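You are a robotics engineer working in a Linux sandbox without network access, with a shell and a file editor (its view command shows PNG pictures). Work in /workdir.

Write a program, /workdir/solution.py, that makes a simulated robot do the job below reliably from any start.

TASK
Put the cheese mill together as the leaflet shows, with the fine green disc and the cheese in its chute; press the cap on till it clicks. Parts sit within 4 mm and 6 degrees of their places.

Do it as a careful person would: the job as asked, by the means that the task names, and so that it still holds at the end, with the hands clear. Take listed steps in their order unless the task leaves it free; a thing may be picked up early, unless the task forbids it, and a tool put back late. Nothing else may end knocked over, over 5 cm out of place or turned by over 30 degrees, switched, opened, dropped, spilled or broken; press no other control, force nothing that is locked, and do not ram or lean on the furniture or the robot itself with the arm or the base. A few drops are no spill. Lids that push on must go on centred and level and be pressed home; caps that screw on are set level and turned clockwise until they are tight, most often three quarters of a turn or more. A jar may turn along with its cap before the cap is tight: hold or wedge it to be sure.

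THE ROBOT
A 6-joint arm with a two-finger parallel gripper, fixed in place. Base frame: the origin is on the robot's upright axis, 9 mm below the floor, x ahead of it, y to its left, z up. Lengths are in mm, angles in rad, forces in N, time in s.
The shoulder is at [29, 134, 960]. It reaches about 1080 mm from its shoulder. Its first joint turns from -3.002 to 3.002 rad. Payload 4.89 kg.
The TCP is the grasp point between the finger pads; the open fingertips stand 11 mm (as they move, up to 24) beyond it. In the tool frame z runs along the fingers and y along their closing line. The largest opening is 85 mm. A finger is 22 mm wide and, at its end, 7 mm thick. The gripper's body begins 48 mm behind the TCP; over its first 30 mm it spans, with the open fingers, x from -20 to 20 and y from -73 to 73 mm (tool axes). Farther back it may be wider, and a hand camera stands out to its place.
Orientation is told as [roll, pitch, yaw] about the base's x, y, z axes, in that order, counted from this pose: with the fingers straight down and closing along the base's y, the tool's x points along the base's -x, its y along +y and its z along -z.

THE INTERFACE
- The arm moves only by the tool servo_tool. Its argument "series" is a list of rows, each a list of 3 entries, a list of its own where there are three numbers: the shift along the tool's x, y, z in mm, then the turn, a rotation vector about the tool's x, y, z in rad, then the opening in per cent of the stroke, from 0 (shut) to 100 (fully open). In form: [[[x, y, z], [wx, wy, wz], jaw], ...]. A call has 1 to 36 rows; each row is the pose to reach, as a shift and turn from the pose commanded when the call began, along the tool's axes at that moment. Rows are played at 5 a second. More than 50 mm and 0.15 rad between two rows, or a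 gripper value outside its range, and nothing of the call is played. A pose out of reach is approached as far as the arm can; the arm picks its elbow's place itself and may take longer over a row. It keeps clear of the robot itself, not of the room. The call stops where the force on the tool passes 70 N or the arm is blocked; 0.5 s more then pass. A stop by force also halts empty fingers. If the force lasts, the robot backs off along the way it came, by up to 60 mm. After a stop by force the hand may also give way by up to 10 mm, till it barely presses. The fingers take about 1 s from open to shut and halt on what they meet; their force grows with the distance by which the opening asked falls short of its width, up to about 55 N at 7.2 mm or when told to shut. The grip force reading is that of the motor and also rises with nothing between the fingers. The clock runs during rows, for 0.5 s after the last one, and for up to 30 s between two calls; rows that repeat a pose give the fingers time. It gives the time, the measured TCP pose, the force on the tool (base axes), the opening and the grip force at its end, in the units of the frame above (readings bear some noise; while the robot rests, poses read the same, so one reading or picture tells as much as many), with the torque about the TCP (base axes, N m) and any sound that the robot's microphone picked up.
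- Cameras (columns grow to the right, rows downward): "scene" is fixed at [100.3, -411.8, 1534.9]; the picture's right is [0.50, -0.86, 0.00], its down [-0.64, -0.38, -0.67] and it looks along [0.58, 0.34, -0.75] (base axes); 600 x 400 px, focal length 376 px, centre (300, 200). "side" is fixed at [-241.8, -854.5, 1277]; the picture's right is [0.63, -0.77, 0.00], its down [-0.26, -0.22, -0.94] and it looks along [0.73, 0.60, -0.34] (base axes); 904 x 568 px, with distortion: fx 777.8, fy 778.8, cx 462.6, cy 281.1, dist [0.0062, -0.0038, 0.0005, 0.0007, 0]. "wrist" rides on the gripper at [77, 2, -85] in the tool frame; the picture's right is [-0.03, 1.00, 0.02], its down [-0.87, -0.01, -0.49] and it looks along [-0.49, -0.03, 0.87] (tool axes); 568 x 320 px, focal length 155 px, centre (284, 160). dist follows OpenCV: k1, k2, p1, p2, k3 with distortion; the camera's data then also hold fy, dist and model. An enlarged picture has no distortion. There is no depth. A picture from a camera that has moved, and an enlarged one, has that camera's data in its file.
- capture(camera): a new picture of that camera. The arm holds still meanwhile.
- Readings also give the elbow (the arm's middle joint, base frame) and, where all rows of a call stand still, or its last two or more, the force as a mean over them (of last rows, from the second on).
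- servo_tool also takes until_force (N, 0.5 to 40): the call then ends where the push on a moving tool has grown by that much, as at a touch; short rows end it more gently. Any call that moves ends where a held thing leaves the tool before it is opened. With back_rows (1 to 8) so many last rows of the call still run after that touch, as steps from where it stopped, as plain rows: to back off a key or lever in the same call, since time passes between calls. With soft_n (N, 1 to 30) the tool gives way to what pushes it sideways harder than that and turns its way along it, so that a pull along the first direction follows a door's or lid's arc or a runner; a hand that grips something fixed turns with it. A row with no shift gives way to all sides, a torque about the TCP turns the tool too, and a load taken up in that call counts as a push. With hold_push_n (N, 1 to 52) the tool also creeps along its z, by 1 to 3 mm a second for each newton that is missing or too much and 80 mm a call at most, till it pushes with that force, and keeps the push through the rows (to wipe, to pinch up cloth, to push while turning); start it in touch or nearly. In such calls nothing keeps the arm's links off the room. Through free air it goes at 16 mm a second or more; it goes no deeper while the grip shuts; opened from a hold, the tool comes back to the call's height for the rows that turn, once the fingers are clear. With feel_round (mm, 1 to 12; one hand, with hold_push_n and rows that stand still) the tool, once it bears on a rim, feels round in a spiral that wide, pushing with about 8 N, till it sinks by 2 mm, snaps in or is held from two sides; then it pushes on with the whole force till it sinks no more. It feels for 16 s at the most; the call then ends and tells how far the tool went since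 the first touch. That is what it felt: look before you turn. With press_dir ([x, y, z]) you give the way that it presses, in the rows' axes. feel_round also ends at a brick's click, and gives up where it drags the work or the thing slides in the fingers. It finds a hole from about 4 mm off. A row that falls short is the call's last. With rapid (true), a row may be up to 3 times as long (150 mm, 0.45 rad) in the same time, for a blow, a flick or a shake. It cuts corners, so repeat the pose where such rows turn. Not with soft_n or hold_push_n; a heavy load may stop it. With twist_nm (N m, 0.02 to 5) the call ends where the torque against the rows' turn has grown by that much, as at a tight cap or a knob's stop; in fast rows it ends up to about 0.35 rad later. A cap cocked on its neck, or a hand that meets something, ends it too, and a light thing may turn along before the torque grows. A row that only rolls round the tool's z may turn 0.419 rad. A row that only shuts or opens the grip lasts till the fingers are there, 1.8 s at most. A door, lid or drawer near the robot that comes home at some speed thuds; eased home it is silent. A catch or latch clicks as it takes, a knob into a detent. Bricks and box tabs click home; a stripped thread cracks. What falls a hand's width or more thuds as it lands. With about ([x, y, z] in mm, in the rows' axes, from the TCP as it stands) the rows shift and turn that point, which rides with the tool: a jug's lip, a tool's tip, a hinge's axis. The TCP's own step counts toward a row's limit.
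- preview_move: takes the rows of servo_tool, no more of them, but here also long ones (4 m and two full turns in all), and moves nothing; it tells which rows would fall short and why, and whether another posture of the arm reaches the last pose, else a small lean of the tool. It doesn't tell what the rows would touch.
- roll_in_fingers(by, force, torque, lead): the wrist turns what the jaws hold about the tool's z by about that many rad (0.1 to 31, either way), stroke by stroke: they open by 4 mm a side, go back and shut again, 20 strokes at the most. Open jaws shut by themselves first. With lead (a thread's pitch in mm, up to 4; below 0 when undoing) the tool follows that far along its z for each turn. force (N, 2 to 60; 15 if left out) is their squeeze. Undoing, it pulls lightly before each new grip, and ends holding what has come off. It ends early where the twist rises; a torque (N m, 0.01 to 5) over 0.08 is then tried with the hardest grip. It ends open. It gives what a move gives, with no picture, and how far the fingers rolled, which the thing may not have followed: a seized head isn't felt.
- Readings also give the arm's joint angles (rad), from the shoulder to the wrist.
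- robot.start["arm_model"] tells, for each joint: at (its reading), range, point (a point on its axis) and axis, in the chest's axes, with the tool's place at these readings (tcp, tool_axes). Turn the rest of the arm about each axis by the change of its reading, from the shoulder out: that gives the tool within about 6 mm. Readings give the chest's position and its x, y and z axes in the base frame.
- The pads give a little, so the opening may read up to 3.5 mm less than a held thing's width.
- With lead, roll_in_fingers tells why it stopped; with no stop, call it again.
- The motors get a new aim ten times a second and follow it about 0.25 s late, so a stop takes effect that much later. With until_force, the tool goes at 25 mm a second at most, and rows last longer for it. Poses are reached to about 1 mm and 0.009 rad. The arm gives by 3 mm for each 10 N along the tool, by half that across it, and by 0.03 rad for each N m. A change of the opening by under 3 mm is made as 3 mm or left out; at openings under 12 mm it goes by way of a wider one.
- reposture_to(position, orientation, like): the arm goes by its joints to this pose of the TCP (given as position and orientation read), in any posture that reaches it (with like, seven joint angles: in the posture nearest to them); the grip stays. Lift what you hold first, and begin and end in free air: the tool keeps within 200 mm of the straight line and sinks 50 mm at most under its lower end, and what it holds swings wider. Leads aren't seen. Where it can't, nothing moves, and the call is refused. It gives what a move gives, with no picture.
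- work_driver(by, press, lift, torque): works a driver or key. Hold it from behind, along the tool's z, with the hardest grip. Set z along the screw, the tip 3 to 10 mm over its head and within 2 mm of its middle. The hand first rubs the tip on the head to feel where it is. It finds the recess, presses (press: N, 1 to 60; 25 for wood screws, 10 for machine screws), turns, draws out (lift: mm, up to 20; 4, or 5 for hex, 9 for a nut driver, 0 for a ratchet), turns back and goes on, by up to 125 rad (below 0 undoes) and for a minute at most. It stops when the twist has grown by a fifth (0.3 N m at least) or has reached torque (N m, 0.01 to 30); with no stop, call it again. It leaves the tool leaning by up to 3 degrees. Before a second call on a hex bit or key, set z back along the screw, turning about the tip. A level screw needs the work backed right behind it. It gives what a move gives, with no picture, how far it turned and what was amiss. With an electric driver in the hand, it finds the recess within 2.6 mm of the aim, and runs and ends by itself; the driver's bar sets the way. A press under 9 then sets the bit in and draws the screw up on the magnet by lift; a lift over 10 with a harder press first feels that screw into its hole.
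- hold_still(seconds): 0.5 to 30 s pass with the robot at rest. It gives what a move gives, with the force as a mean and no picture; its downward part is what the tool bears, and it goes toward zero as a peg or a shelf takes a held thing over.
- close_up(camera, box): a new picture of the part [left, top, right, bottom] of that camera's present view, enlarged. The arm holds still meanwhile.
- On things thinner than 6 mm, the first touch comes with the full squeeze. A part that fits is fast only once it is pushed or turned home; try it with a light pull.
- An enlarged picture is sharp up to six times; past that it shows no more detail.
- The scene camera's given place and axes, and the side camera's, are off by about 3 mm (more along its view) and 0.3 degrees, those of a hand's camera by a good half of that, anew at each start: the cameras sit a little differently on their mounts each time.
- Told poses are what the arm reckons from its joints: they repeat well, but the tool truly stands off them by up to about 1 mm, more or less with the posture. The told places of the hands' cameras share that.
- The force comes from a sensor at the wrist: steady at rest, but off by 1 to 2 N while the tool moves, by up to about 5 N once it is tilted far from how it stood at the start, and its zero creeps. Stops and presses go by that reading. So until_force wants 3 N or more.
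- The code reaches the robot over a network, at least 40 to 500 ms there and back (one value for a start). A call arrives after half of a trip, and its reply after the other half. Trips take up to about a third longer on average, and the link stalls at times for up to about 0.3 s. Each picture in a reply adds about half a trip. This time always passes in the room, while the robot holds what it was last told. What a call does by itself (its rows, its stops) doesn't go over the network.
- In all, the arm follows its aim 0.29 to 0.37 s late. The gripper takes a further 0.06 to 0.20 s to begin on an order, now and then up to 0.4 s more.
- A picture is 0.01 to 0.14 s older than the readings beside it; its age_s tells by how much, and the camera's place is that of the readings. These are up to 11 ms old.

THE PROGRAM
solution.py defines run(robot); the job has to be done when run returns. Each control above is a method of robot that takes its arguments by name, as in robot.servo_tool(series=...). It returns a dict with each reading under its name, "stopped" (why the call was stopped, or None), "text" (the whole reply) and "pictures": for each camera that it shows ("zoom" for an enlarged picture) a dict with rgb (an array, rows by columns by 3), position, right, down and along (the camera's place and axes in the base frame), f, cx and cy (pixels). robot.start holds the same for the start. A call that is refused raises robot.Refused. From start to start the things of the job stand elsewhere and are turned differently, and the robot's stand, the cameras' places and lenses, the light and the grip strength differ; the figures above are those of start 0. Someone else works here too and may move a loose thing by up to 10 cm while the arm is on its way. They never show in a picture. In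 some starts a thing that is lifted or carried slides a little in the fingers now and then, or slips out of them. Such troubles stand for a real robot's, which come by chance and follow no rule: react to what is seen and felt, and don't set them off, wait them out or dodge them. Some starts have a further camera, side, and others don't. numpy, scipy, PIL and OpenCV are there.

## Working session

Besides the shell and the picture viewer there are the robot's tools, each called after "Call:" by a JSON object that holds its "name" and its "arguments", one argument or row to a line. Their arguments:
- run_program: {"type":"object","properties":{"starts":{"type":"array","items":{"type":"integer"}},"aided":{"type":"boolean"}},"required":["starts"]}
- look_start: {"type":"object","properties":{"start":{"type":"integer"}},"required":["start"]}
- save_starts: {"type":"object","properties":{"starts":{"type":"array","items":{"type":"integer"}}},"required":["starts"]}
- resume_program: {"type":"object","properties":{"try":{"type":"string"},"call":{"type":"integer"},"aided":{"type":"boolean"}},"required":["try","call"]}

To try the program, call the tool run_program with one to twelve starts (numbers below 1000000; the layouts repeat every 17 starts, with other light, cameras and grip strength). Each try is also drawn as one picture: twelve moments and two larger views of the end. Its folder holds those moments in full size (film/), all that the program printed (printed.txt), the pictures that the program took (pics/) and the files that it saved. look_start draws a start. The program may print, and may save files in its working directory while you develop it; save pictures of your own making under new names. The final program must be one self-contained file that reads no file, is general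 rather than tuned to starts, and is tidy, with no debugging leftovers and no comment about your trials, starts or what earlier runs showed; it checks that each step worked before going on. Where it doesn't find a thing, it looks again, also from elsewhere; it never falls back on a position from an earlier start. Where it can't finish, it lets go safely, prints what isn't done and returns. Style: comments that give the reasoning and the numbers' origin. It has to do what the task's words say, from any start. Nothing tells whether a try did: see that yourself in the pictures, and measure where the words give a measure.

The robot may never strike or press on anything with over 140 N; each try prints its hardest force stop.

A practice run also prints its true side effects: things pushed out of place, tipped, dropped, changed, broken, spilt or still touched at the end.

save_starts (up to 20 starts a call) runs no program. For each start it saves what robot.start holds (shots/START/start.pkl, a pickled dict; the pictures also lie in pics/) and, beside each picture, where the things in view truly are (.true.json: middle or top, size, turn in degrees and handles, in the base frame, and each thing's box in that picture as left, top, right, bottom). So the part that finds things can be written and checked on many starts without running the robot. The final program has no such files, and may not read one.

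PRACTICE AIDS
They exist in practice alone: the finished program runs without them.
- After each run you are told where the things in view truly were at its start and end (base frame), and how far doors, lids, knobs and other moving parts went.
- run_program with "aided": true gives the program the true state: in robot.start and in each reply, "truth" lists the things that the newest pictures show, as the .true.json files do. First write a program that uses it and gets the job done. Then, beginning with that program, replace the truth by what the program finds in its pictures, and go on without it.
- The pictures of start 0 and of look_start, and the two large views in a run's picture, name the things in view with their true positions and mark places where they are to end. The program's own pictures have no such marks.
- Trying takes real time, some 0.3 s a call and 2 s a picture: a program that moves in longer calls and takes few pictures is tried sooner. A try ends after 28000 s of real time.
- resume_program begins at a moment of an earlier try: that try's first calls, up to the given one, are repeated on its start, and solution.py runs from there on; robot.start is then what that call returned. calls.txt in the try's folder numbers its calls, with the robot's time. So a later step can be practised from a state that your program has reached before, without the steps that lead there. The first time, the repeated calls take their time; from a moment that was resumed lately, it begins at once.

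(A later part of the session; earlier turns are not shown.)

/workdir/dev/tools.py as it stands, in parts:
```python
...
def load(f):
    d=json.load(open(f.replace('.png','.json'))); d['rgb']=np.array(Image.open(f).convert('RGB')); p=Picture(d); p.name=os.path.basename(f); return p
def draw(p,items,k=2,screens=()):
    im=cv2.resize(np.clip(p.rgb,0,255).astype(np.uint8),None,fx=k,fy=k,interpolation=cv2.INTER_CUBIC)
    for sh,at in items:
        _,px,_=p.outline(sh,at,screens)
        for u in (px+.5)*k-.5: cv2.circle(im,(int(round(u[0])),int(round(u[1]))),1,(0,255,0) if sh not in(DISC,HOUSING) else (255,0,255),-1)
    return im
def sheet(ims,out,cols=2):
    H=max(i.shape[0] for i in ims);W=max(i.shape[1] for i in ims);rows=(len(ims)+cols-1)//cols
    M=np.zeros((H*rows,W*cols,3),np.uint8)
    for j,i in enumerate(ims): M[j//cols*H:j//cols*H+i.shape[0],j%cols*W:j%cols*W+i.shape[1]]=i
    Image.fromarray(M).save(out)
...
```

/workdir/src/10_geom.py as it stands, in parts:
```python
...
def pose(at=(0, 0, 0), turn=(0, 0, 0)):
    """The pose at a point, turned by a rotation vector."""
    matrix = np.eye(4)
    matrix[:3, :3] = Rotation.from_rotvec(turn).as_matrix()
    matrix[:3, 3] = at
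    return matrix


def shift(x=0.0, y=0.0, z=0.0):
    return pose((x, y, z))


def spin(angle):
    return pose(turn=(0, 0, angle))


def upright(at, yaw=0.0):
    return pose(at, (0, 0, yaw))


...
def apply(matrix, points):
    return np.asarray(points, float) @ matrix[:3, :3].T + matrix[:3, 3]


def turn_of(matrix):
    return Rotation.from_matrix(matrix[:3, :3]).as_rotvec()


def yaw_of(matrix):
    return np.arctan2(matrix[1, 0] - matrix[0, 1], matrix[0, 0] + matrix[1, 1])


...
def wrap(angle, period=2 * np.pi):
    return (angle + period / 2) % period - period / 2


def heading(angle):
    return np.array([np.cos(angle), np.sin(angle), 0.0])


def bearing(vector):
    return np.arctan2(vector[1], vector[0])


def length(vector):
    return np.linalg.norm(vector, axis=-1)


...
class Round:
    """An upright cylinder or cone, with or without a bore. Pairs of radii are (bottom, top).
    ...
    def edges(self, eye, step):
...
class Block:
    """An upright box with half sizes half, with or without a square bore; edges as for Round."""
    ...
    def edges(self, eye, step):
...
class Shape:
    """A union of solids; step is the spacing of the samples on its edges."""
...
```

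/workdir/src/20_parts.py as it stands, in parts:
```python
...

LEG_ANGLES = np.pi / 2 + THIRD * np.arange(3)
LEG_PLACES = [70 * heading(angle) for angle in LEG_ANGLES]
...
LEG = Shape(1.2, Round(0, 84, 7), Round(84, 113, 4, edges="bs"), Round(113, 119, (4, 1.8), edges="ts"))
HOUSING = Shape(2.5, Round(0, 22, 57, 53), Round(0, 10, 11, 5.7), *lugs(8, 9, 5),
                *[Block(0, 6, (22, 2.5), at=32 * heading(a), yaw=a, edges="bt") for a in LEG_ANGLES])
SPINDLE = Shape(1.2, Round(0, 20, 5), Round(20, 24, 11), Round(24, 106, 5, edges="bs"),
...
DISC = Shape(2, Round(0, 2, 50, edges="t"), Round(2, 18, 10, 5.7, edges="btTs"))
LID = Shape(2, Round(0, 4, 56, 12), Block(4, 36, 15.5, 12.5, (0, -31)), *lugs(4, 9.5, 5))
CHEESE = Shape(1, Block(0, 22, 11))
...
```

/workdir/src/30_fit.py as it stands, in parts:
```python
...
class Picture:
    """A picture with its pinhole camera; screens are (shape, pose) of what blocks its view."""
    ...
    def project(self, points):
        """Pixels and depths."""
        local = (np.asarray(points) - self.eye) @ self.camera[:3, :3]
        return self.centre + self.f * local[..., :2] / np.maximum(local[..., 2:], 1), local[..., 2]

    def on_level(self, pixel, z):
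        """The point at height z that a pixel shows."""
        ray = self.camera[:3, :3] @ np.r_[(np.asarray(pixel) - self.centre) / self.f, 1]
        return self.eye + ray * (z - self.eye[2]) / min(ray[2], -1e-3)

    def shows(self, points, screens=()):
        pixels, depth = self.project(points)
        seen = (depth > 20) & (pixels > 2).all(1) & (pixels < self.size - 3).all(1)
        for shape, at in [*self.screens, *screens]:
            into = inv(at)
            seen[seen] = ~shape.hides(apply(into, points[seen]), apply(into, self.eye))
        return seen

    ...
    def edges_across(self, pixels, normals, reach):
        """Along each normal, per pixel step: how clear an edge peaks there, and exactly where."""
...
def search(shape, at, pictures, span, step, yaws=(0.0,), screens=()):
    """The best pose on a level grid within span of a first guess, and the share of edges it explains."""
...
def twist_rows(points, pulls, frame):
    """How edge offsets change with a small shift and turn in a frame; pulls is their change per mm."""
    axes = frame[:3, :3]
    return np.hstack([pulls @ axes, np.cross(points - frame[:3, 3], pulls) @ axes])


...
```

View /workdir/pics/a.png

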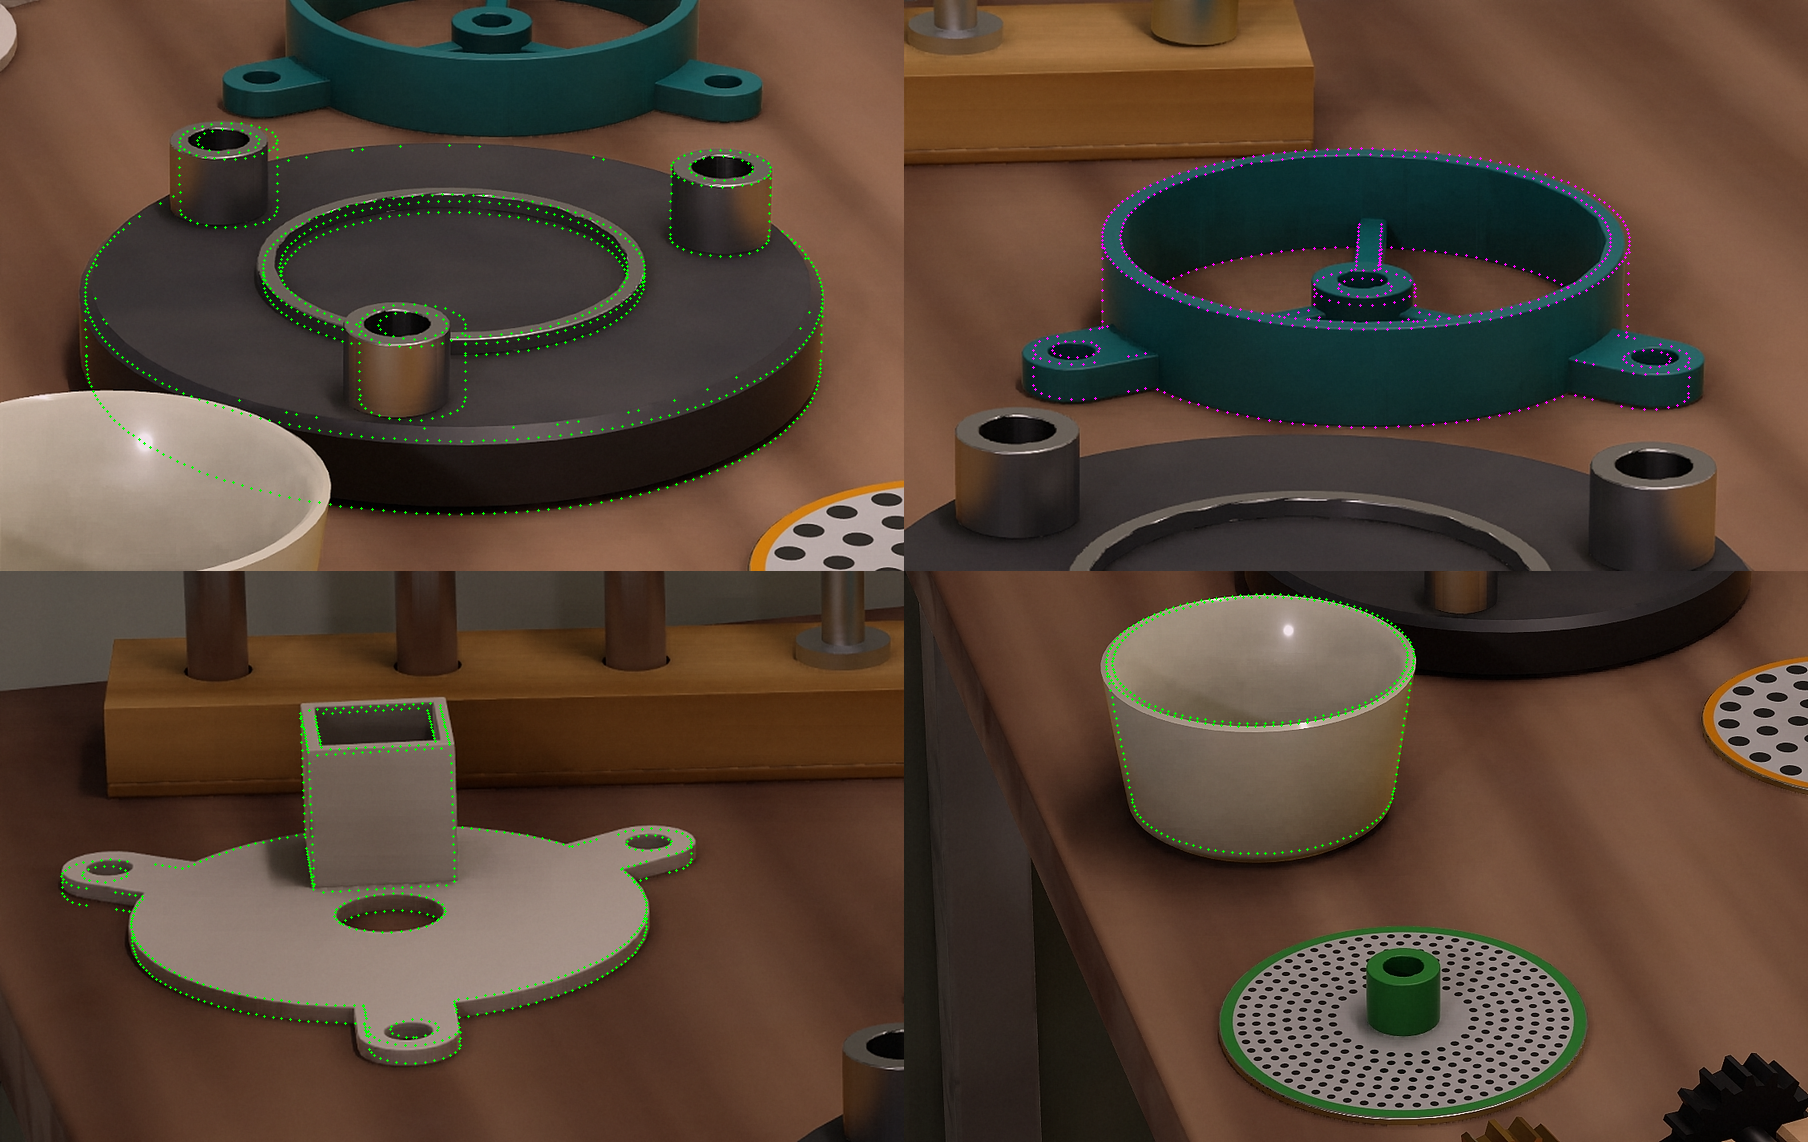

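```bash
cd /workdir; cat >> dev/tools.py <<'E'
def param_fit(make,par,groups,mount_slack=None,widths=(6,5,4,3,3,2,2,1.5,1.2,1,1,.8,.8),psig=1.5):
    """groups: list of [pictures, pose, slack, screens]; the mount is refined for those with 568 px pictures."""
    names=list(par); th=np.array([par[k] for k in names],float)+1e-3; n=len(th); N=n+6+6*len(groups)
    sig=np.r_[[psig]*n,mount_slack or [0]*6,np.concatenate([g[2] for g in groups])]; K=np.diag(1/np.maximum(sig,1e-6)**2); tot=np.zeros(N); M=np.eye(4)
    for w in widths:
        sh=make(**dict(zip(names,th))); sh.step*=.5
        ds=[make(**dict(zip(names,th+1e-6*np.eye(n)[i]))) for i in range(n)]
        for d in ds: d.step*=.5
        R,C,PL=[],[],[]
        for gi,(ps,at,_,scr) in enumerate(groups):
            for p in ps:
                eye=apply(inv(at),p.eye); P0,T=sh.edges(eye); dP=np.array([(d.edges(eye)[0]-P0)*1e6@at[:3,:3].T for d in ds])
                P=apply(at,P0); T=T@at[:3,:3].T; u,dep=p.project(P); al=(p.project(P+.1*T)[0]-u)*10
                ok=p.shows(P,[(sh,at),*scr])&(length(al)*dep>.2*p.f); P,u,al,dep,dP=P[ok],u[ok],al[ok],dep[ok],dP[:,ok]
                if len(P)<3: continue
                nn=al[:,::-1]*(1,-1); nn/=length(nn)[:,None]
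                pu=np.c_[nn*p.f,-(nn*(u-p.centre)).sum(1)]@p.camera[:3,:3].T/dep[:,None]
                r=np.zeros((len(P),N)); r[:,:n]=(dP*pu).sum(2).T
                if p.size[0]==568: r[:,n:n+6]=-twist_rows(P,pu,p.camera)
                r[:,n+6+6*gi:n+12+6*gi]=twist_rows(P,pu,shift(*at[:3,3]))
                c,pl=p.edges_across(u,nn,int(3*w+1)); R.append(r);C.append(c);PL.append(pl)
        R,C,PL=map(np.vstack,(R,C,PL)); d=np.zeros(N); i=np.arange(len(R))
        for _ in range(8):
            L=C*np.exp(-.5*((PL-(R@d)[:,None])/w)**2); b=L.argmax(1); W=R.T*L[i,b]/(1.5*w)**2; H=W@R+K; d=np.linalg.solve(H,W@PL[i,b]-K@tot)
        tot+=d; th+=d[:n]; m=pose(d[n:n+3],d[n+3:n+6]); M=M@m; done=set()
        for gi,g in enumerate(groups):
            e=d[n+6+6*gi:n+12+6*gi]; F=shift(*g[1][:3,3]); g[1]=F@pose(e[:3],e[3:])@inv(F)@g[1]
            for p in g[0]:
                if p.size[0]==568 and id(p) not in done: p.camera=p.camera@m; done.add(id(p))
    sd=np.sqrt(np.diag(np.linalg.inv(H)))
    print(' '.join('%s=%.2f(%.2f)'%x for x in zip(names,th,sd)),'q %.2f'%L[i,b].mean())
    print('    ',*[str(g[1][:3,3])+' %.1f'%np.degrees(yaw_of(g[1])) for g in groups],M[:3,3] if mount_slack else '',turn_of(M) if mount_slack else '')
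    return make(**dict(zip(names,th))),M
E
cat > dev/t2.py <<'E'
exec(open('/workdir/dev/tools.py').read())
S=lambda i:[load('/workdir/runs/002_start0/pics/%03d_zoom.png'%i)]
M=np.eye(4)
def L(*n):
    ps=[load('/workdir/runs/004_start0/pics/%03d_zoom.png'%i) for i in n]
    for p in ps:p.camera=p.camera@M
    return ps
def base(R=70,z1=18,z2=20.5,r2=86,zr=24,ro=45.5,ri=41.5,so=12,si=7.7):
    return Shape(2.5, Round(0, z1, 88,edges='ts'), Round(z1, z2, (88, r2), edges="t"), Round(z2, zr, ro, ri),*[Round(z2, 38, so, si, R*heading(a), edges="btTs") for a in LEG_ANGLES])
def lg(R,h,r,hole):
    for a in LEG_ANGLES:
        yield Round(0,h,r,hole,R*heading(a)); yield Block(0,h,(4.5,r),at=58.5*heading(a),yaw=a,edges='bt')
        for s in (-1,1): yield Block(0,h,(4,1.5),at=(R-4)*heading(a)+s*(r-1.5)*heading(a+np.pi/2),yaw=a,edges='')
def housing(R,ro,ri,hh,hr,hb,lh,lr,lb,sh,sw):
    return Shape(2.5,Round(0,22,ro,ri),Round(0,hh,hr,hb),*lg(R,lh,lr,lb),*[Block(0,sh,(22,sw),at=32*heading(a),yaw=a,edges='bt') for a in LEG_ANGLES])
def lid(R,h,ro,ri,co,ci,cy,lr,lb): return Shape(2,Round(0,h,ro,ri),Block(h,36,co,ci,(0,-cy)),*lg(R,h,lr,lb))
def cup(r0,r1,i0,i1,z0,z1): return Shape(2.5,Round(0,z0,(38,r0),edges=''),Round(z0,z1,(r0,r1),(i0,i1)))
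def disc(r,h,hr,hb,g): return Shape(2,Round(0,h,r,edges='t'),Round(h,h+.4,g,edges='b'),Round(h,18,hr,hb,edges='btTs'))
def cheese(h,z,z0): return Shape(1,Block(z0,z,h))
def pusher(a,b,z,z1): return Shape(1.2,Block(0,z,a),Block(z,z1,b))
def cap(r,z): return Shape(1,Round(0,z,r),Round(z,17,(r,3),edges=''))
def rack(a,b,z): return Shape(4,Block(0,z,(a,b)))
def leg(r,z,r1,z1,r2): return Shape(1.2,Round(0,z,r),Round(z,z1,r1,edges='bs'),Round(z1,119,(r1,r2),edges='ts'))
def spindle(z0,z1,rc,r,r2): return Shape(1.2,Round(0,z0,5),Round(z0,z1,rc),Round(z1,106,r,edges='bs'),Round(106,108,(r,r2),edges='t'))
def crank(h,r,b,a0,a1,aw,kx,kr,k0,k1,k2,kt): return Shape(1.5,Round(0,h,r,b),Block(a0,a1,(27,aw),at=(35,0)),Round(k0,k1,kr,at=(kx,0),edges='s'),Round(k1,k2,(kr,kt),at=(kx,0),edges='bts'))
off=shift(.8,-.8,4.3); Z=749
def go(make,par,ps,side,at,slack,scr=(),**k):
    sh=make(**par); a,_=search(sh,at,ps,3,1,np.radians([-2,-1,0,1,2]),scr)
    g=[[ps,a,slack,scr],[side,off@at,[1.5,1.5,2,*slack[3:]],[(s,off@t) for s,t in scr]]]; print(make.__name__,end=': ')
    sh,m=param_fit(make,par,g,**k); ims.extend([draw(ps[0],[(sh,g[0][1])],1,scr),cv2.resize(draw(side[0],[(sh,g[1][1])],1,g[1][3]),(507,320),interpolation=cv2.INTER_AREA)]); return sh,g[0][1],m
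ims=[]
_,at,M=go(base,dict(R=70,z1=18,z2=20.5,r2=86,zr=24,ro=45.5,ri=41.5,so=12,si=7.7),L(5,7,10,12),S(11),upright((682,-121,Z),np.radians(-119)),[3,3,5,.002,.002,.05],mount_slack=[2,2,2,.004,.004,.004],widths=(10,8,6,5,4,3,3,2,2,1.5,1.2,1,1,.8,.8),psig=3)
fl=[3,3,.5,.002,.002,.05]
go(housing,dict(R=70,ro=56,ri=52,hh=10,hr=11,hb=5.7,lh=8,lr=10,lb=5,sh=6,sw=2.5),L(17,20,22),S(10),upright((830,-3,Z),np.radians(68))@shift(0,-12),fl,widths=(10,8,6,5,4,3,3,2,2,1.5,1.2,1,1,.8,.8))
go(lid,dict(R=70,h=4,ro=56,ri=12,co=15.5,ci=12.5,cy=31,lr=10,lb=5),L(27,30,32),S(9),upright((722,132,Z),np.radians(138))@shift(0,-12),fl,widths=(10,8,6,5,4,3,3,2,2,1.5,1.2,1,1,.8,.8))
sheet(ims,'/workdir/pics/a.png',2)
E
python3 dev/t2.py
```

```text
base: R=70.61(0.03) z1=17.01(0.05) z2=20.70(0.04) r2=86.84(0.03) zr=24.39(0.04) ro=45.91(0.02) ri=41.99(0.02) so=11.96(0.02) si=7.34(0.04) q 0.68
     [ 682.167 -120.338  745.642] -121.4 [ 683.388 -121.505  753.642] -118.4 [ 0.524 -2.11  -2.221] [-0.011 -0.    -0.001]
housing: R=70.75(0.05) ro=56.15(0.03) ri=52.10(0.02) hh=9.85(0.08) hr=10.90(0.04) hb=5.51(0.06) lh=8.30(0.03) lr=10.45(0.04) lb=4.98(0.04) sh=7.13(0.06) sw=2.64(0.03) q 0.64
     [841.433  -7.093 745.384] 67.7 [847.994  -4.872 752.143] 68.5  
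lid: R=70.68(0.05) h=3.54(0.03) ro=56.39(0.03) ri=11.60(0.03) co=16.08(0.02) ci=13.11(0.02) cy=33.17(0.05) lr=10.53(0.03) lb=5.02(0.04) q 0.69
     [730.026 141.72  745.32 ] 138.2 [739.685 148.032 751.444] 138.0  
```

View /workdir/pics/a.png

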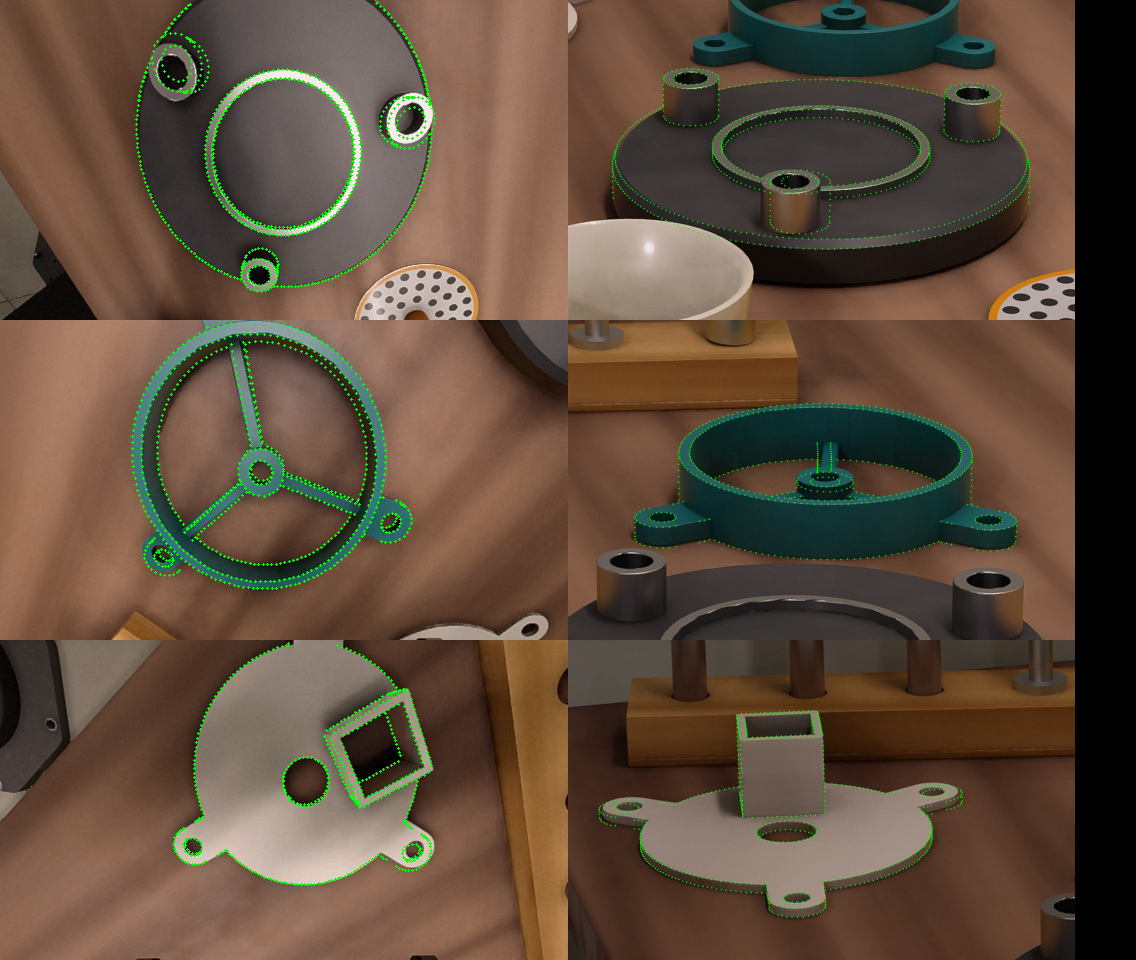

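```bash
cd /workdir; python3 - <<'E'
s=open('dev/t2.py').read()
s=s.replace("def base(R=70,","def base(R0,R1,R2,a0,a1,a2,").replace("so, si, R*heading(a), edges=\"btTs\") for a in LEG_ANGLES","so, si, R*heading(a), edges=\"btTs\") for R,a in RA(R0,R1,R2,a0,a1,a2)")
s=s.replace("def lg(R,h,r,hole):\n    for a in LEG_ANGLES:","def RA(R0,R1,R2,a0,a1,a2): return list(zip((R0,R1,R2),np.radians([a0,a1,a2])))\ndef lg(ra,h,r,hole):\n    for R,a in ra:")
s=s.replace("def housing(R,","def housing(R0,R1,R2,a0,a1,a2,s0,s1,s2,").replace("def lid(R,","def lid(R0,R1,R2,a0,a1,a2,").replace("*lg(R,","*lg(RA(R0,R1,R2,a0,a1,a2),").replace("edges='bt') for a in LEG_ANGLES","edges='bt') for a in np.radians([s0,s1,s2])")
s=s.replace("dict(R=70,","dict(R0=70,R1=70,R2=70,a0=90,a1=210,a2=330,").replace("ro=56,ri=52","s0=90,s1=210,s2=330,ro=56,ri=52").replace("mount_slack=[2,2,2,.004,.004,.004]","mount_slack=[1,1,1,.001,.002,.002]")
s=s.replace("[3,3,5,.002,.002,.05]","[3,3,5,.002,.002,.001]").replace("a,_=search(sh,at,ps,3,1,np.radians([-2,-1,0,1,2]),scr)","a,_=search(sh,at,ps,3,1,[0],scr)").replace("fl=[3,3,.5,","fl=[3,3,3,")
open('dev/t2.py','w').write(s)
E
python3 dev/t2.py
```

```text
base: R0=70.05(0.04) R1=70.04(0.04) R2=70.18(0.04) a0=89.42(0.07) a1=211.50(0.07) a2=327.40(0.06) z1=17.11(0.04) z2=20.86(0.03) r2=86.66(0.03) zr=23.97(0.03) ro=45.92(0.02) ri=41.93(0.02) so=11.90(0.02) si=7.31(0.03) q 0.80
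     [ 682.148 -120.357  745.133] -119.0 [ 684.007 -121.055  753.762] -119.0 [ 0.456 -1.071 -0.978] [-0.004 -0.     0.001]
housing: R0=70.11(0.06) R1=70.14(0.07) R2=69.86(0.08) a0=90.00(0.59) a1=212.02(0.59) a2=327.90(0.59) s0=90.00(0.59) s1=211.85(0.59) s2=327.91(0.59) ro=55.81(0.03) ri=51.81(0.02) hh=11.77(0.19) hr=10.75(0.04) hb=5.41(0.06) lh=7.92(0.03) lr=10.34(0.03) lb=5.01(0.03) sh=7.03(0.06) sw=2.63(0.02) q 0.78
     [841.304  -7.098 745.538] 67.5 [844.267  -7.798 753.894] 67.4  
lid: R0=70.24(0.06) R1=70.26(0.07) R2=70.30(0.07) a0=89.87(0.05) a1=211.89(0.05) a2=327.93(0.05) h=3.52(0.02) ro=56.11(0.03) ri=11.53(0.03) co=15.98(0.02) ci=13.02(0.02) cy=32.93(0.05) lr=10.50(0.02) lb=4.97(0.03) q 0.83
     [730.029 141.605 745.544] 138.2 [735.977 144.207 753.442] 138.1  
```

```bash
cd /workdir
python3 - <<'E'
s=open('src/20_parts.py').read()
a=s.index("LEG_ANGLES =");b=s.index("CUP =")
s=s[:a]+'''# The legs stand 122, 116 and 122 degrees apart, so housing and lid fit only one way round.
LEG_ANGLES = np.radians([90, 212, 328])
LEG_PLACES = [70 * heading(angle) for angle in LEG_ANGLES]


def lugs(height):
    for angle, at in zip(LEG_ANGLES, LEG_PLACES):
        yield Round(0, height, 10.4, 5, at)
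        yield Block(0, height, (5, 10.4), at=59 * heading(angle), yaw=angle, edges="bt")
        for side in (-1, 1):
            beside = 67 * heading(angle) + side * 8 * heading(angle + np.pi / 2)
            yield Block(0, height, (3, 2.4), at=beside, yaw=angle, edges="")


BASE = Shape(2.5, Round(0, 17.5, 88, edges="ts"), Round(17.5, 20, (88, 86), edges=""),
             Round(20, 24, 45.9, 41.9, edges="tT"),
             *[Round(20, 38, 11.9, 7.35, at, edges="btTs") for at in LEG_PLACES])
'''+s[b:]
s=s.replace("Round(0, 22, 57, 53), Round(0, 10, 11, 5.7), *lugs(8, 9, 5)","Round(0, 22, 55.85, 51.85), Round(0, 12, 10.8, 5.4), *lugs(8)").replace("Block(0, 6, (22, 2.5)","Block(0, 7, (22, 2.6)")
s=s.replace("Round(0, 4, 56, 12), Block(4, 36, 15.5, 12.5, (0, -31)), *lugs(4, 9.5, 5)","Round(0, 4, 56, 11.5), Block(4, 36, 16, 13, (0, -33)), *lugs(4)")
open('src/20_parts.py','w').write(s)
E
cat > src/40_arm.py <<'E'
# ----------------------------------------------------------------------------------------------
# The arm and its hand
# ----------------------------------------------------------------------------------------------

DOWN = np.diag([-1.0, 1.0, -1.0, 1.0])     # the tool at orientation [0, 0, 0]
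STROKE = 85.0


def tip_length(opening):
    """How far the fingertips stand beyond the TCP: they swing from 11 mm open to 24 mm shut."""
    return 24 - 13 * (max(opening - 10, 0) / 75) ** 2


def hand_shape(opening):
    """What of the hand stands in its camera's way: the two pads and all that lies behind them."""
    tip = tip_length(opening)
    pads = [Block(tip - 38, tip + 0.5, (11.6, 4.6), at=(0, side * (opening / 2 + 4))) for side in (-1, 1)]
    return Shape(5, Block(-200, tip - 37, (21, 75)), *pads)


def lean_of(tool):
    """The rotation vector that takes straight down into the fingers' direction."""
    axis = np.cross(-UP, tool[:3, 2])
    return axis * np.arctan2(length(axis), -tool[2, 2]) / max(length(axis), 1e-9)


def facing(tool):
    """The tool's yaw: the way from its camera to its fingers."""
    return yaw_of(tool @ DOWN)


class Arm:
    def __init__(self, robot):
        self.robot = robot
        self.read(robot.start)
        self.jaw = min(self.opening, STROKE)
        model = robot.start["arm_model"]
        point, across = np.array(model["point"]), np.array(model["axis"][1])
        self.pivot = point[0] + robot.start["chest position"]
        self.offset = (point[6] - point[0]) @ across
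        self.links = sum(length(np.cross(point[b] - point[a], across)) for a, b in ((1, 3), (3, 4)))
        self.wrist_link, self.hand_link = length(point[6] - point[5]), length(model["tcp"] - point[6])

    def read(self, reply):
        turn = Rotation.from_euler("xyz", reply["orientation"]).as_rotvec()
        self.tool = pose(reply["position"], turn) @ DOWN
        self.force = np.array(reply.get("mean force", reply["wrist_force"]), float)
        self.opening, self.reply = reply["opening"], reply

    def azimuth(self, point):
        """The first joint's angle with the wrist over a point."""
        out = (np.asarray(point) - self.pivot)[:2]
        return bearing(out) - np.arcsin(min(1, self.offset / length(out)))

    def reaches(self, tool):
        """Whether a pose leaves the elbow bent and the wrist clear of its stops and of dead centre."""
        wrist = apply(tool, (0, 0, -self.hand_link))
        ahead = heading(self.azimuth(wrist))
        link = np.cross(tool[:3, 2], np.cross(UP, ahead))
        out = wrist - self.wrist_link * link / max(length(link), 1e-9) - self.pivot
        roll = np.arctan2(link @ tool[:3, 1], -link @ tool[:3, 0])
        return 160 < np.hypot(out @ ahead, out[2]) < self.links - 15 and abs(roll) < 2.8 and length(link) > 0.5

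    def between(self, start, goal, step):
        """Poses along a straight line, rolling the way that keeps the wrist off its stop."""
        yaws = [self.azimuth(t[:3, 3]) + wrap(facing(t) - self.azimuth(t[:3, 3])) for t in (start, goal)]
        a, b = (np.r_[t[:3, 3], lean_of(t), yaw] for t, yaw in zip((start, goal), yaws))
        count = int(max(length(b[:3] - a[:3]) / step, length(b[3:] - a[3:]) / 0.11)) + 1
        return [pose(v[:3], v[3:6]) @ spin(v[6]) @ DOWN for v in np.linspace(a, b, count + 1)[1:]]

    def play(self, rows, **options):
        jaw = float(np.clip(100 * self.jaw / STROKE, 0, 100))
        series = [[row[:3, 3].tolist(), turn_of(row).tolist(), jaw] for row in rows]
        self.read(self.robot.servo_tool(series=series, **options))

    def move(self, *goals, step=40.0, rest=1, **options):
        """Go through the goals; false if something stopped the tool on the way."""
        path = [self.tool]
        for goal in goals:
            path += self.between(path[-1], goal, step)
        while len(path) > 1:
            # A call takes 36 rows, and its rotation vectors step evenly only up to about 2 rad.
            rows = [inv(path[0]) @ p for p in path[1:37 - rest]]
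            rows = rows[:next((i for i, row in enumerate(rows) if length(turn_of(row)) > 2), None)]
            path = path[len(rows):]
            self.play(rows + rows[-1:] * (rest if len(path) == 1 else 0), **options)
            if self.reply["stopped"]:
                return False
        return True

    def set_jaw(self, opening):
        self.jaw = opening
        self.play([np.eye(4)] * 3)


E
cat > src/50_eyes.py <<'E'
class Eyes:
    """The hand's camera, with what is learnt about how it truly sits on its bracket."""

    def __init__(self, robot, arm):
        self.robot, self.arm = robot, arm
        self.whole = Picture(robot.start["pictures"]["wrist"])
        self.bracket = inv(arm.tool) @ self.whole.told
        self.correction = np.eye(4)

    def zoom(self, box):
        picture = Picture(self.robot.close_up(camera="wrist", box=[int(v) for v in box])["pictures"]["zoom"])
        picture.camera = picture.told @ self.correction
        picture.tool = picture.told @ inv(self.bracket)
        picture.screens = [(hand_shape(self.arm.opening), picture.tool)]
        return picture

    def snap(self, points, margin):
        """An enlarged picture that holds the points with a margin in mm."""
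        self.whole.camera = self.arm.tool @ self.bracket @ self.correction
        pixels, depth = self.whole.project(np.atleast_2d(points))
        size, pad = self.whole.size, margin * self.whole.f / np.maximum(depth, 30)[:, None]
        low, high = np.clip((pixels - pad).min(0), 0, size), np.clip((pixels + pad).max(0), 0, size)
        half = size / 2 * np.clip(((high - low) / size).max(), 1 / 6, 1)
        middle = np.clip((low + high) / 2, half, size - half)
        return self.zoom([*(middle - half), *(middle + half)])

    def view(self, point, yaw, distance, lean=(0, 0, 0), slant=0.14):
        """The tool's pose that shows a point from a distance, slant off the fingers' direction."""
        tool = pose(turn=lean) @ spin(yaw) @ DOWN
        seen = self.bracket[:3, 3] + distance * np.array([-np.sin(slant), 0, np.cos(slant)])
        return shift(*(point - apply(tool, seen))) @ tool


E
cat > dev/collect.py <<'E'
import pickle
def run(robot):
    arm=Arm(robot); eyes=Eyes(robot,arm); rec=[]
    def keep(tag,p): rec.append(dict(tag=tag,rgb=p.rgb.astype(np.uint8),told=p.told,f=p.f,centre=p.centre,tool=arm.tool,opening=arm.opening))
    sc=Picture(robot.start['pictures']['scene']); c=sc.on_level(sc.centre,750)
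    T={t['name']:t for t in robot.start['truth']}
    arm.move(shift(z=1090-arm.tool[2,3])@arm.tool)
    yaw=bearing(c-arm.pivot)
    for d in (0.0,0.25,-0.3,-0.6):
        q=apply(shift(*arm.pivot)@spin(d)@shift(*-arm.pivot),c); q=q+heading(yaw+d)*(d*300); r=length((q-arm.pivot)[:2]); q=q-heading(yaw+d)*max(0,r-800)
        arm.move(eyes.view(q,yaw+d,430),rest=2); keep('survey',eyes.zoom([130,0,438,173])); T.update({t['name']:t for t in arm.reply['truth']})
    b=np.array(T['cheese mill base']['centre']); ring=np.array([b+88*heading(a) for a in np.arange(12)*np.pi/6]); az=arm.azimuth(b)
    arm.move(eyes.view(b,az,400),rest=2); keep('cal',eyes.snap(ring,15))
    for o in (85,40,14):
        arm.set_jaw(o); keep('fing',eyes.snap(apply(arm.tool,[(x,s*(o/2+8),tip_length(o)-z) for x in(-11,11) for s in(-1,1) for z in(0,38)]),6))
    arm.set_jaw(85)
    for y,l,d in [(-1.5,0,230),(-1.5,.45,230),(0,.5,230),(0,0,230),(0,-.25,230),(1.5,0,230),(1.5,.45,230),(1.5,-.4,230)]:
        arm.move(eyes.view(b,az+y,d,-l*heading(az+y+np.pi/2)),rest=2); keep('cal',eyes.snap(ring,12))
    pickle.dump(dict(rec=rec,truth=T,legs=[t for t in robot.start['truth'] if t['name']=='mill leg'],bracket=eyes.bracket),open('rec.pkl','wb'))
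E
cat > dev/build.sh <<'E'
#!/bin/bash
cd /workdir; cat src/*.py "$@" > solution.py; python3 -m py_compile solution.py
E
chmod +x dev/build.sh; dev/build.sh dev/collect.py
cat > dev/t3.py <<'E'
exec(open('/workdir/dev/tools.py').read())
import pickle
for i in range(17):
    s=pickle.load(open(f'shots/{i}/start.pkl','rb')); sc=Picture(s['pictures']['scene']); c=sc.on_level(sc.centre,750)-[60,0,0]
    T=[t for t in json.load(open(f'shots/{i}/pics/000_scene.true.json'))['things'][:13]]
    P=np.array([t['centre'] for t in T])-[60,0,0]
    print(i,c[:2].round(),(P[0]-c)[:2].round(),'az',(bearing(P.T)-bearing(c)).min().round(2),(bearing(P.T)-bearing(c)).max().round(2),'r',length(P[:,:2]).min().round(),length(c[:2]).round(),length(P[:,:2]).max().round())
E
python3 dev/t3.py
```

```text
0 [646. -58.] [-24. -63.] az -0.58 0.42 r 470.0 648.0 887.0
1 [ 530. -187.] [  34. -117.] az -0.67 0.29 r 404.0 562.0 938.0
2 [ 641. -209.] [ -99. -150.] az -0.69 0.2 r 473.0 674.0 949.0
3 [700. -72.] [-98. -69.] az -0.59 0.33 r 499.0 704.0 907.0
4 [732.  91.] [-114.  -74.] az -0.55 0.29 r 462.0 738.0 949.0
5 [621. -90.] [-87. -93.] az -0.7 0.38 r 425.0 627.0 874.0
6 [ 474. -189.] [ -65. -133.] az -0.84 0.3 r 361.0 510.0 782.0
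7 [ 445. -342.] [-20.  -3.] az -0.62 0.56 r 375.0 561.0 798.0
8 [ 383. -452.] [27. 65.] az -0.41 0.59 r 402.0 593.0 863.0
9 [ 538. -484.] [-17. -47.] az -0.52 0.45 r 553.0 724.0 907.0
10 [585. -29.] [-60. -90.] az -0.71 0.34 r 426.0 586.0 826.0
11 [619. 218.] [ -54. -146.] az -0.82 0.25 r 382.0 657.0 884.0
12 [ 502. -340.] [-73. -38.] az -0.64 0.45 r 473.0 607.0 823.0
13 [530. -54.] [-45. -54.] az -0.78 0.34 r 378.0 532.0 837.0
14 [ 528. -341.] [-38.  83.] az -0.48 0.46 r 474.0 629.0 939.0
15 [527. -96.] [ 20. -72.] az -0.67 0.36 r 411.0 536.0 873.0
16 [631. -81.] [-50. -57.] az -0.6 0.38 r 366.0 636.0 882.0
```

```bash
cd /workdir; python3 - <<'E'
s=open('dev/collect.py').read()
a=s.index("    yaw=bearing");b=s.index("    b=np.array")
s=s[:a]+'''    for q,ys in ((c,(0,1.57)),(T['fine shredding disc']['centre'],(1.57,0))):
        for y in ys:
            arm.move(upright((q[0],q[1],1100),arm.azimuth(q)+y)@DOWN,rest=2); keep('survey',eyes.zoom([130,0,438,173])); T.update({t['name']:t for t in arm.reply['truth']})
'''+s[b:]
open('dev/collect.py','w').write(s)
E
dev/build.sh dev/collect.py
```

```text
(no output)
```

Call:
{"name": "run_program", "arguments": {
  "starts": [0,1,2,6,13,16],
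  "aided": true
}}

```text
start 0: the program ran to its end; ended at 51 s after 34 calls; force stops 0; side effects: none; picture: runs/005_start0/film.png
truly, at the start (base frame, mm): cheese mill base middle [682.0, -121.0, 768.0], turned -119.0 degrees; mill leg middle [783.0, 249.0, 812.0], turned 174.0 degrees; mill leg middle [817.0, 215.0, 812.0], turned -95.0 degrees; mill leg middle [850.0, 181.0, 812.0], turned 127.0 degrees; catch cup middle [499.0, -175.0, 773.0], turned -124.0 degrees; mill housing middle [830.0, -3.0, 760.0], turned 68.0 degrees; mill spindle middle [884.0, 146.0, 809.0], turned 166.0 degrees; fine shredding disc middle [430.0, -290.0, 758.0], turned -105.0 degrees; mill lid middle [722.0, 132.0, 767.0], turned 138.0 degrees; cheese cube middle [642.0, -426.0, 760.0], turned 2.0 degrees; cheese pusher middle [886.0, -197.0, 767.0], turned -167.0 degrees; mill crank middle [943.0, 86.0, 814.0], turned -46.0 degrees; spindle cap middle [659.0, -476.0, 757.0], turned 63.0 degrees
truly, at the end (base frame, mm): cheese mill base middle [682.0, -121.0, 768.0], turned -119.0 degrees; mill leg middle [783.0, 249.0, 812.0], turned 174.0 degrees; mill leg middle [817.0, 215.0, 812.0], turned -95.0 degrees; mill leg middle [850.0, 181.0, 812.0], turned 127.0 degrees; catch cup middle [499.0, -175.0, 773.0], turned -124.0 degrees; mill housing middle [830.0, -3.0, 760.0], turned 68.0 degrees; mill spindle middle [884.0, 146.0, 809.0], turned 166.0 degrees; fine shredding disc middle [430.0, -290.0, 758.0], turned -105.0 degrees; mill lid middle [722.0, 132.0, 767.0], turned 138.0 degrees; cheese cube middle [642.0, -426.0, 760.0], turned 2.0 degrees; cheese pusher middle [886.0, -197.0, 767.0], turned -167.0 degrees; mill crank middle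 [943.0, 86.0, 814.0], turned -46.0 degrees; spindle cap middle [659.0, -476.0, 757.0], turned 63.0 degrees; parts block middle [853.0, 178.0, 775.0], turned -46.0 degrees; coarse shredding disc middle [659.0, -285.0, 758.0], turned -132.0 degrees; cheese mill leaflet middle [962.0, -361.0, 890.0], turned -123.0 degrees

start 1: the program ran to its end; ended at 60 s after 34 calls; force stops 0; side effects: none; picture: runs/005_start1/film.png
truly, at the start (base frame, mm): cheese mill base middle [624.0, -304.0, 762.0], turned -140.0 degrees; mill leg middle [819.0, -36.0, 807.0], turned 103.0 degrees; mill leg middle [852.0, -71.0, 807.0], turned 17.0 degrees; mill leg middle [885.0, -106.0, 807.0], turned 131.0 degrees; catch cup middle [387.0, -238.0, 767.0], turned -131.0 degrees; mill housing middle [685.0, -77.0, 754.0], turned -166.0 degrees; mill spindle middle [918.0, -141.0, 803.0], turned -131.0 degrees; fine shredding disc middle [301.0, -361.0, 752.0], turned 141.0 degrees; mill lid middle [803.0, -220.0, 761.0], turned -124.0 degrees; cheese cube middle [362.0, -471.0, 754.0], turned 80.0 degrees; cheese pusher middle [451.0, -358.0, 761.0], turned 125.0 degrees; mill crank middle [976.0, -204.0, 808.0], turned -47.0 degrees; spindle cap middle [436.0, -594.0, 752.0], turned -48.0 degrees; coarse shredding disc middle [530.0, -483.0, 752.0], turned -176.0 degrees; cheese mill leaflet middle [832.0, -461.0, 874.0], turned -143.0 degrees
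truly, at the end (base frame, mm): cheese mill base middle [624.0, -304.0, 762.0], turned -140.0 degrees; mill leg middle [819.0, -36.0, 807.0], turned 103.0 degrees; mill leg middle [852.0, -71.0, 807.0], turned 17.0 degrees; mill leg middle [885.0, -106.0, 807.0], turned 131.0 degrees; catch cup middle [387.0, -238.0, 767.0], turned -131.0 degrees; mill housing middle [685.0, -77.0, 754.0], turned -166.0 degrees; mill spindle middle [918.0, -141.0, 803.0], turned -131.0 degrees; fine shredding disc middle [301.0, -361.0, 752.0], turned 141.0 degrees; mill lid middle [803.0, -220.0, 761.0], turned -124.0 degrees; cheese cube middle [362.0, -471.0, 754.0], turned 80.0 degrees; cheese pusher middle [451.0, -358.0, 761.0], turned 125.0 degrees; mill crank middle [976.0, -204.0, 808.0], turned -47.0 degrees; spindle cap middle [436.0, -594.0, 752.0], turned -48.0 degrees; cheese mill leaflet middle [832.0, -461.0, 874.0], turned -143.0 degrees; parts block middle [888.0, -109.0, 769.0], turned -47.0 degrees; coarse shredding disc middle [530.0, -483.0, 752.0], turned -176.0 degrees

start 2: the program ran to its end; ended at 58 s after 34 calls; force stops 0; side effects: none; picture: runs/005_start2/film.png
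truly, at the start (base frame, mm): cheese mill base middle [602.0, -359.0, 751.0], turned -127.0 degrees; mill leg middle [820.0, -84.0, 796.0], turned -2.0 degrees; mill leg middle [853.0, -119.0, 796.0], turned 81.0 degrees; mill leg middle [885.0, -155.0, 796.0], turned -167.0 degrees; catch cup middle [431.0, -356.0, 757.0], turned -163.0 degrees; mill housing middle [847.0, -328.0, 743.0], turned -135.0 degrees; mill spindle middle [918.0, -190.0, 792.0], turned -76.0 degrees; fine shredding disc middle [312.0, -400.0, 741.0], turned 32.0 degrees; mill lid middle [706.0, -187.0, 750.0], turned -151.0 degrees; cheese cube middle [409.0, -526.0, 743.0], turned 52.0 degrees; cheese pusher middle [635.0, -508.0, 750.0], turned -148.0 degrees; mill crank middle [975.0, -253.0, 797.0], turned -48.0 degrees; spindle cap middle [703.0, -547.0, 741.0], turned -158.0 degrees; idler roller middle [178.0, -570.0, 765.0], turned 120.0 degrees; drive roller middle [140.0, -520.0, 765.0], turned 120.0 degrees; scraper strip middle [199.0, -619.0, 756.0], turned -150.0 degrees
truly, at the end (base frame, mm): cheese mill base middle [602.0, -359.0, 751.0], turned -127.0 degrees; mill leg middle [820.0, -84.0, 796.0], turned -2.0 degrees; mill leg middle [853.0, -119.0, 796.0], turned 81.0 degrees; mill leg middle [885.0, -155.0, 796.0], turned -167.0 degrees; catch cup middle [431.0, -356.0, 757.0], turned -163.0 degrees; mill housing middle [847.0, -328.0, 743.0], turned -135.0 degrees; mill spindle middle [918.0, -190.0, 792.0], turned -76.0 degrees; fine shredding disc middle [312.0, -400.0, 741.0], turned 32.0 degrees; mill lid middle [706.0, -187.0, 750.0], turned -151.0 degrees; cheese cube middle [409.0, -526.0, 743.0], turned 52.0 degrees; cheese pusher middle [635.0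, -508.0, 750.0], turned -148.0 degrees; mill crank middle [975.0, -253.0, 797.0], turned -48.0 degrees; spindle cap middle [703.0, -547.0, 741.0], turned -158.0 degrees; parts block middle [888.0, -158.0, 758.0], turned -47.0 degrees; coarse shredding disc middle [525.0, -520.0, 741.0], turned -118.0 degrees; cheese mill leaflet middle [769.0, -666.0, 856.0], turned -149.0 degrees

start 6: the program ran to its end; ended at 50 s after 34 calls; force stops 0; side effects: none; picture: runs/005_start6/film.png
truly, at the start (base frame, mm): cheese mill base middle [469.0, -322.0, 769.0], turned -158.0 degrees; mill leg middle [671.0, -49.0, 813.0], turned -102.0 degrees; mill leg middle [700.0, -88.0, 813.0], turned -20.0 degrees; mill leg middle [728.0, -126.0, 813.0], turned -50.0 degrees; catch cup middle [314.0, -303.0, 774.0], turned -142.0 degrees; mill housing middle [670.0, -276.0, 761.0], turned -128.0 degrees; mill spindle middle [756.0, -165.0, 810.0], turned -68.0 degrees; fine shredding disc middle [184.0, -339.0, 759.0], turned -160.0 degrees; mill lid middle [580.0, -139.0, 768.0], turned -127.0 degrees; cheese cube middle [366.0, -222.0, 761.0], turned -109.0 degrees; cheese pusher middle [341.0, -394.0, 768.0], turned 123.0 degrees; mill crank middle [806.0, -234.0, 815.0], turned -54.0 degrees; spindle cap middle [316.0, -587.0, 758.0], turned -48.0 degrees
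truly, at the end (base frame, mm): cheese mill base middle [469.0, -322.0, 769.0], turned -158.0 degrees; mill leg middle [671.0, -49.0, 813.0], turned -102.0 degrees; mill leg middle [700.0, -88.0, 813.0], turned -20.0 degrees; mill leg middle [728.0, -126.0, 813.0], turned -50.0 degrees; catch cup middle [314.0, -303.0, 774.0], turned -142.0 degrees; mill housing middle [670.0, -276.0, 761.0], turned -128.0 degrees; mill spindle middle [756.0, -165.0, 810.0], turned -68.0 degrees; fine shredding disc middle [184.0, -339.0, 759.0], turned -160.0 degrees; mill lid middle [580.0, -139.0, 768.0], turned -127.0 degrees; cheese cube middle [366.0, -222.0, 761.0], turned -109.0 degrees; cheese pusher middle [341.0, -394.0, 768.0], turned 123.0 degrees; mill crank middle [806.0, -234.0, 815.0], turned -54.0 degrees; spindle cap middle [316.0, -587.0, 758.0], turned -48.0 degrees; parts block middle [730.0, -130.0, 776.0], turned -54.0 degrees; cheese mill leaflet middle [625.0, -550.0, 885.0], turned -143.0 degrees; coarse shredding disc middle [395.0, -509.0, 759.0], turned 169.0 degrees

start 13: the program ran to its end; ended at 63 s after 34 calls; force stops 0; side effects: none; picture: runs/005_start13/film.png
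truly, at the start (base frame, mm): cheese mill base middle [545.0, -108.0, 754.0], turned -138.0 degrees; mill leg middle [778.0, 172.0, 799.0], turned -31.0 degrees; mill leg middle [803.0, 131.0, 799.0], turned 77.0 degrees; mill leg middle [828.0, 90.0, 799.0], turned 120.0 degrees; catch cup middle [379.0, -202.0, 760.0], turned -136.0 degrees; mill housing middle [779.0, -56.0, 746.0], turned -121.0 degrees; mill spindle middle [853.0, 49.0, 795.0], turned -129.0 degrees; fine shredding disc middle [309.0, -304.0, 744.0], turned 30.0 degrees; mill lid middle [660.0, 58.0, 753.0], turned -126.0 degrees; cheese cube middle [482.0, -487.0, 746.0], turned 169.0 degrees; cheese pusher middle [467.0, -266.0, 753.0], turned 145.0 degrees; mill crank middle [897.0, -23.0, 800.0], turned -59.0 degrees; spindle cap middle [401.0, -407.0, 744.0], turned 26.0 degrees; coarse shredding disc middle [526.0, -379.0, 744.0], turned -148.0 degrees; cheese mill leaflet middle [780.0, -351.0, 861.0], turned -131.0 degrees; parts block middle [830.0, 87.0, 761.0], turned -59.0 degrees
truly, at the end (base frame, mm): cheese mill base middle [545.0, -108.0, 754.0], turned -138.0 degrees; mill leg middle [778.0, 172.0, 799.0], turned -31.0 degrees; mill leg middle [803.0, 131.0, 799.0], turned 77.0 degrees; mill leg middle [828.0, 90.0, 799.0], turned 120.0 degrees; catch cup middle [379.0, -202.0, 760.0], turned -136.0 degrees; mill housing middle [779.0, -56.0, 746.0], turned -121.0 degrees; mill spindle middle [853.0, 49.0, 795.0], turned -129.0 degrees; fine shredding disc middle [309.0, -304.0, 744.0], turned 30.0 degrees; mill lid middle [660.0, 58.0, 753.0], turned -126.0 degrees; cheese cube middle [482.0, -487.0, 746.0], turned 169.0 degrees; cheese pusher middle [467.0, -266.0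, 753.0], turned 145.0 degrees; mill crank middle [897.0, -23.0, 800.0], turned -59.0 degrees; spindle cap middle [401.0, -407.0, 744.0], turned 26.0 degrees; parts block middle [830.0, 87.0, 761.0], turned -59.0 degrees; cheese mill leaflet middle [780.0, -351.0, 861.0], turned -131.0 degrees; coarse shredding disc middle [526.0, -379.0, 744.0], turned -148.0 degrees

start 16: the program ran to its end; ended at 67 s after 34 calls; force stops 0; side effects: none; picture: runs/005_start16/film.png
truly, at the start (base frame, mm): cheese mill base middle [641.0, -138.0, 752.0], turned -114.0 degrees; mill leg middle [827.0, 194.0, 797.0], turned -8.0 degrees; mill leg middle [851.0, 153.0, 797.0], turned -1.0 degrees; mill leg middle [875.0, 111.0, 797.0], turned 58.0 degrees; catch cup middle [438.0, -92.0, 757.0], turned -130.0 degrees; mill housing middle [673.0, 122.0, 744.0], turned -138.0 degrees; mill spindle middle [899.0, 70.0, 793.0], turned -85.0 degrees; fine shredding disc middle [355.0, -217.0, 742.0], turned -153.0 degrees; mill lid middle [799.0, 25.0, 751.0], turned -121.0 degrees; cheese cube middle [479.0, -254.0, 744.0], turned -28.0 degrees; cheese pusher middle [546.0, 21.0, 751.0], turned -33.0 degrees; mill crank middle [942.0, -4.0, 798.0], turned -60.0 degrees; spindle cap middle [432.0, -332.0, 742.0], turned -101.0 degrees; idler roller middle [220.0, -447.0, 767.0], turned 146.0 degrees; scraper strip middle [261.0, -483.0, 757.0], turned -124.0 degrees; drive roller middle [161.0, -419.0, 767.0], turned 146.0 degrees
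truly, at the end (base frame, mm): cheese mill base middle [641.0, -138.0, 752.0], turned -114.0 degrees; mill leg middle [827.0, 194.0, 797.0], turned -8.0 degrees; mill leg middle [851.0, 153.0, 797.0], turned -1.0 degrees; mill leg middle [875.0, 111.0, 797.0], turned 58.0 degrees; catch cup middle [438.0, -92.0, 757.0], turned -130.0 degrees; mill housing middle [673.0, 122.0, 744.0], turned -138.0 degrees; mill spindle middle [899.0, 70.0, 793.0], turned -85.0 degrees; fine shredding disc middle [355.0, -217.0, 742.0], turned -153.0 degrees; mill lid middle [799.0, 25.0, 751.0], turned -121.0 degrees; cheese cube middle [479.0, -254.0, 744.0], turned -28.0 degrees; cheese pusher middle [546.0, 21.0, 751.0], turned -33.0 degrees; mill crank middle [942.0, -4.0, 798.0], turned -60.0 degrees; spindle cap middle [432.0, -332.0, 742.0], turned -101.0 degrees; parts block middle [877.0, 108.0, 759.0], turned -60.0 degrees; cheese mill leaflet middle [914.0, -283.0, 875.0], turned -135.0 degrees; coarse shredding disc middle [553.0, -309.0, 742.0], turned -107.0 degrees
```

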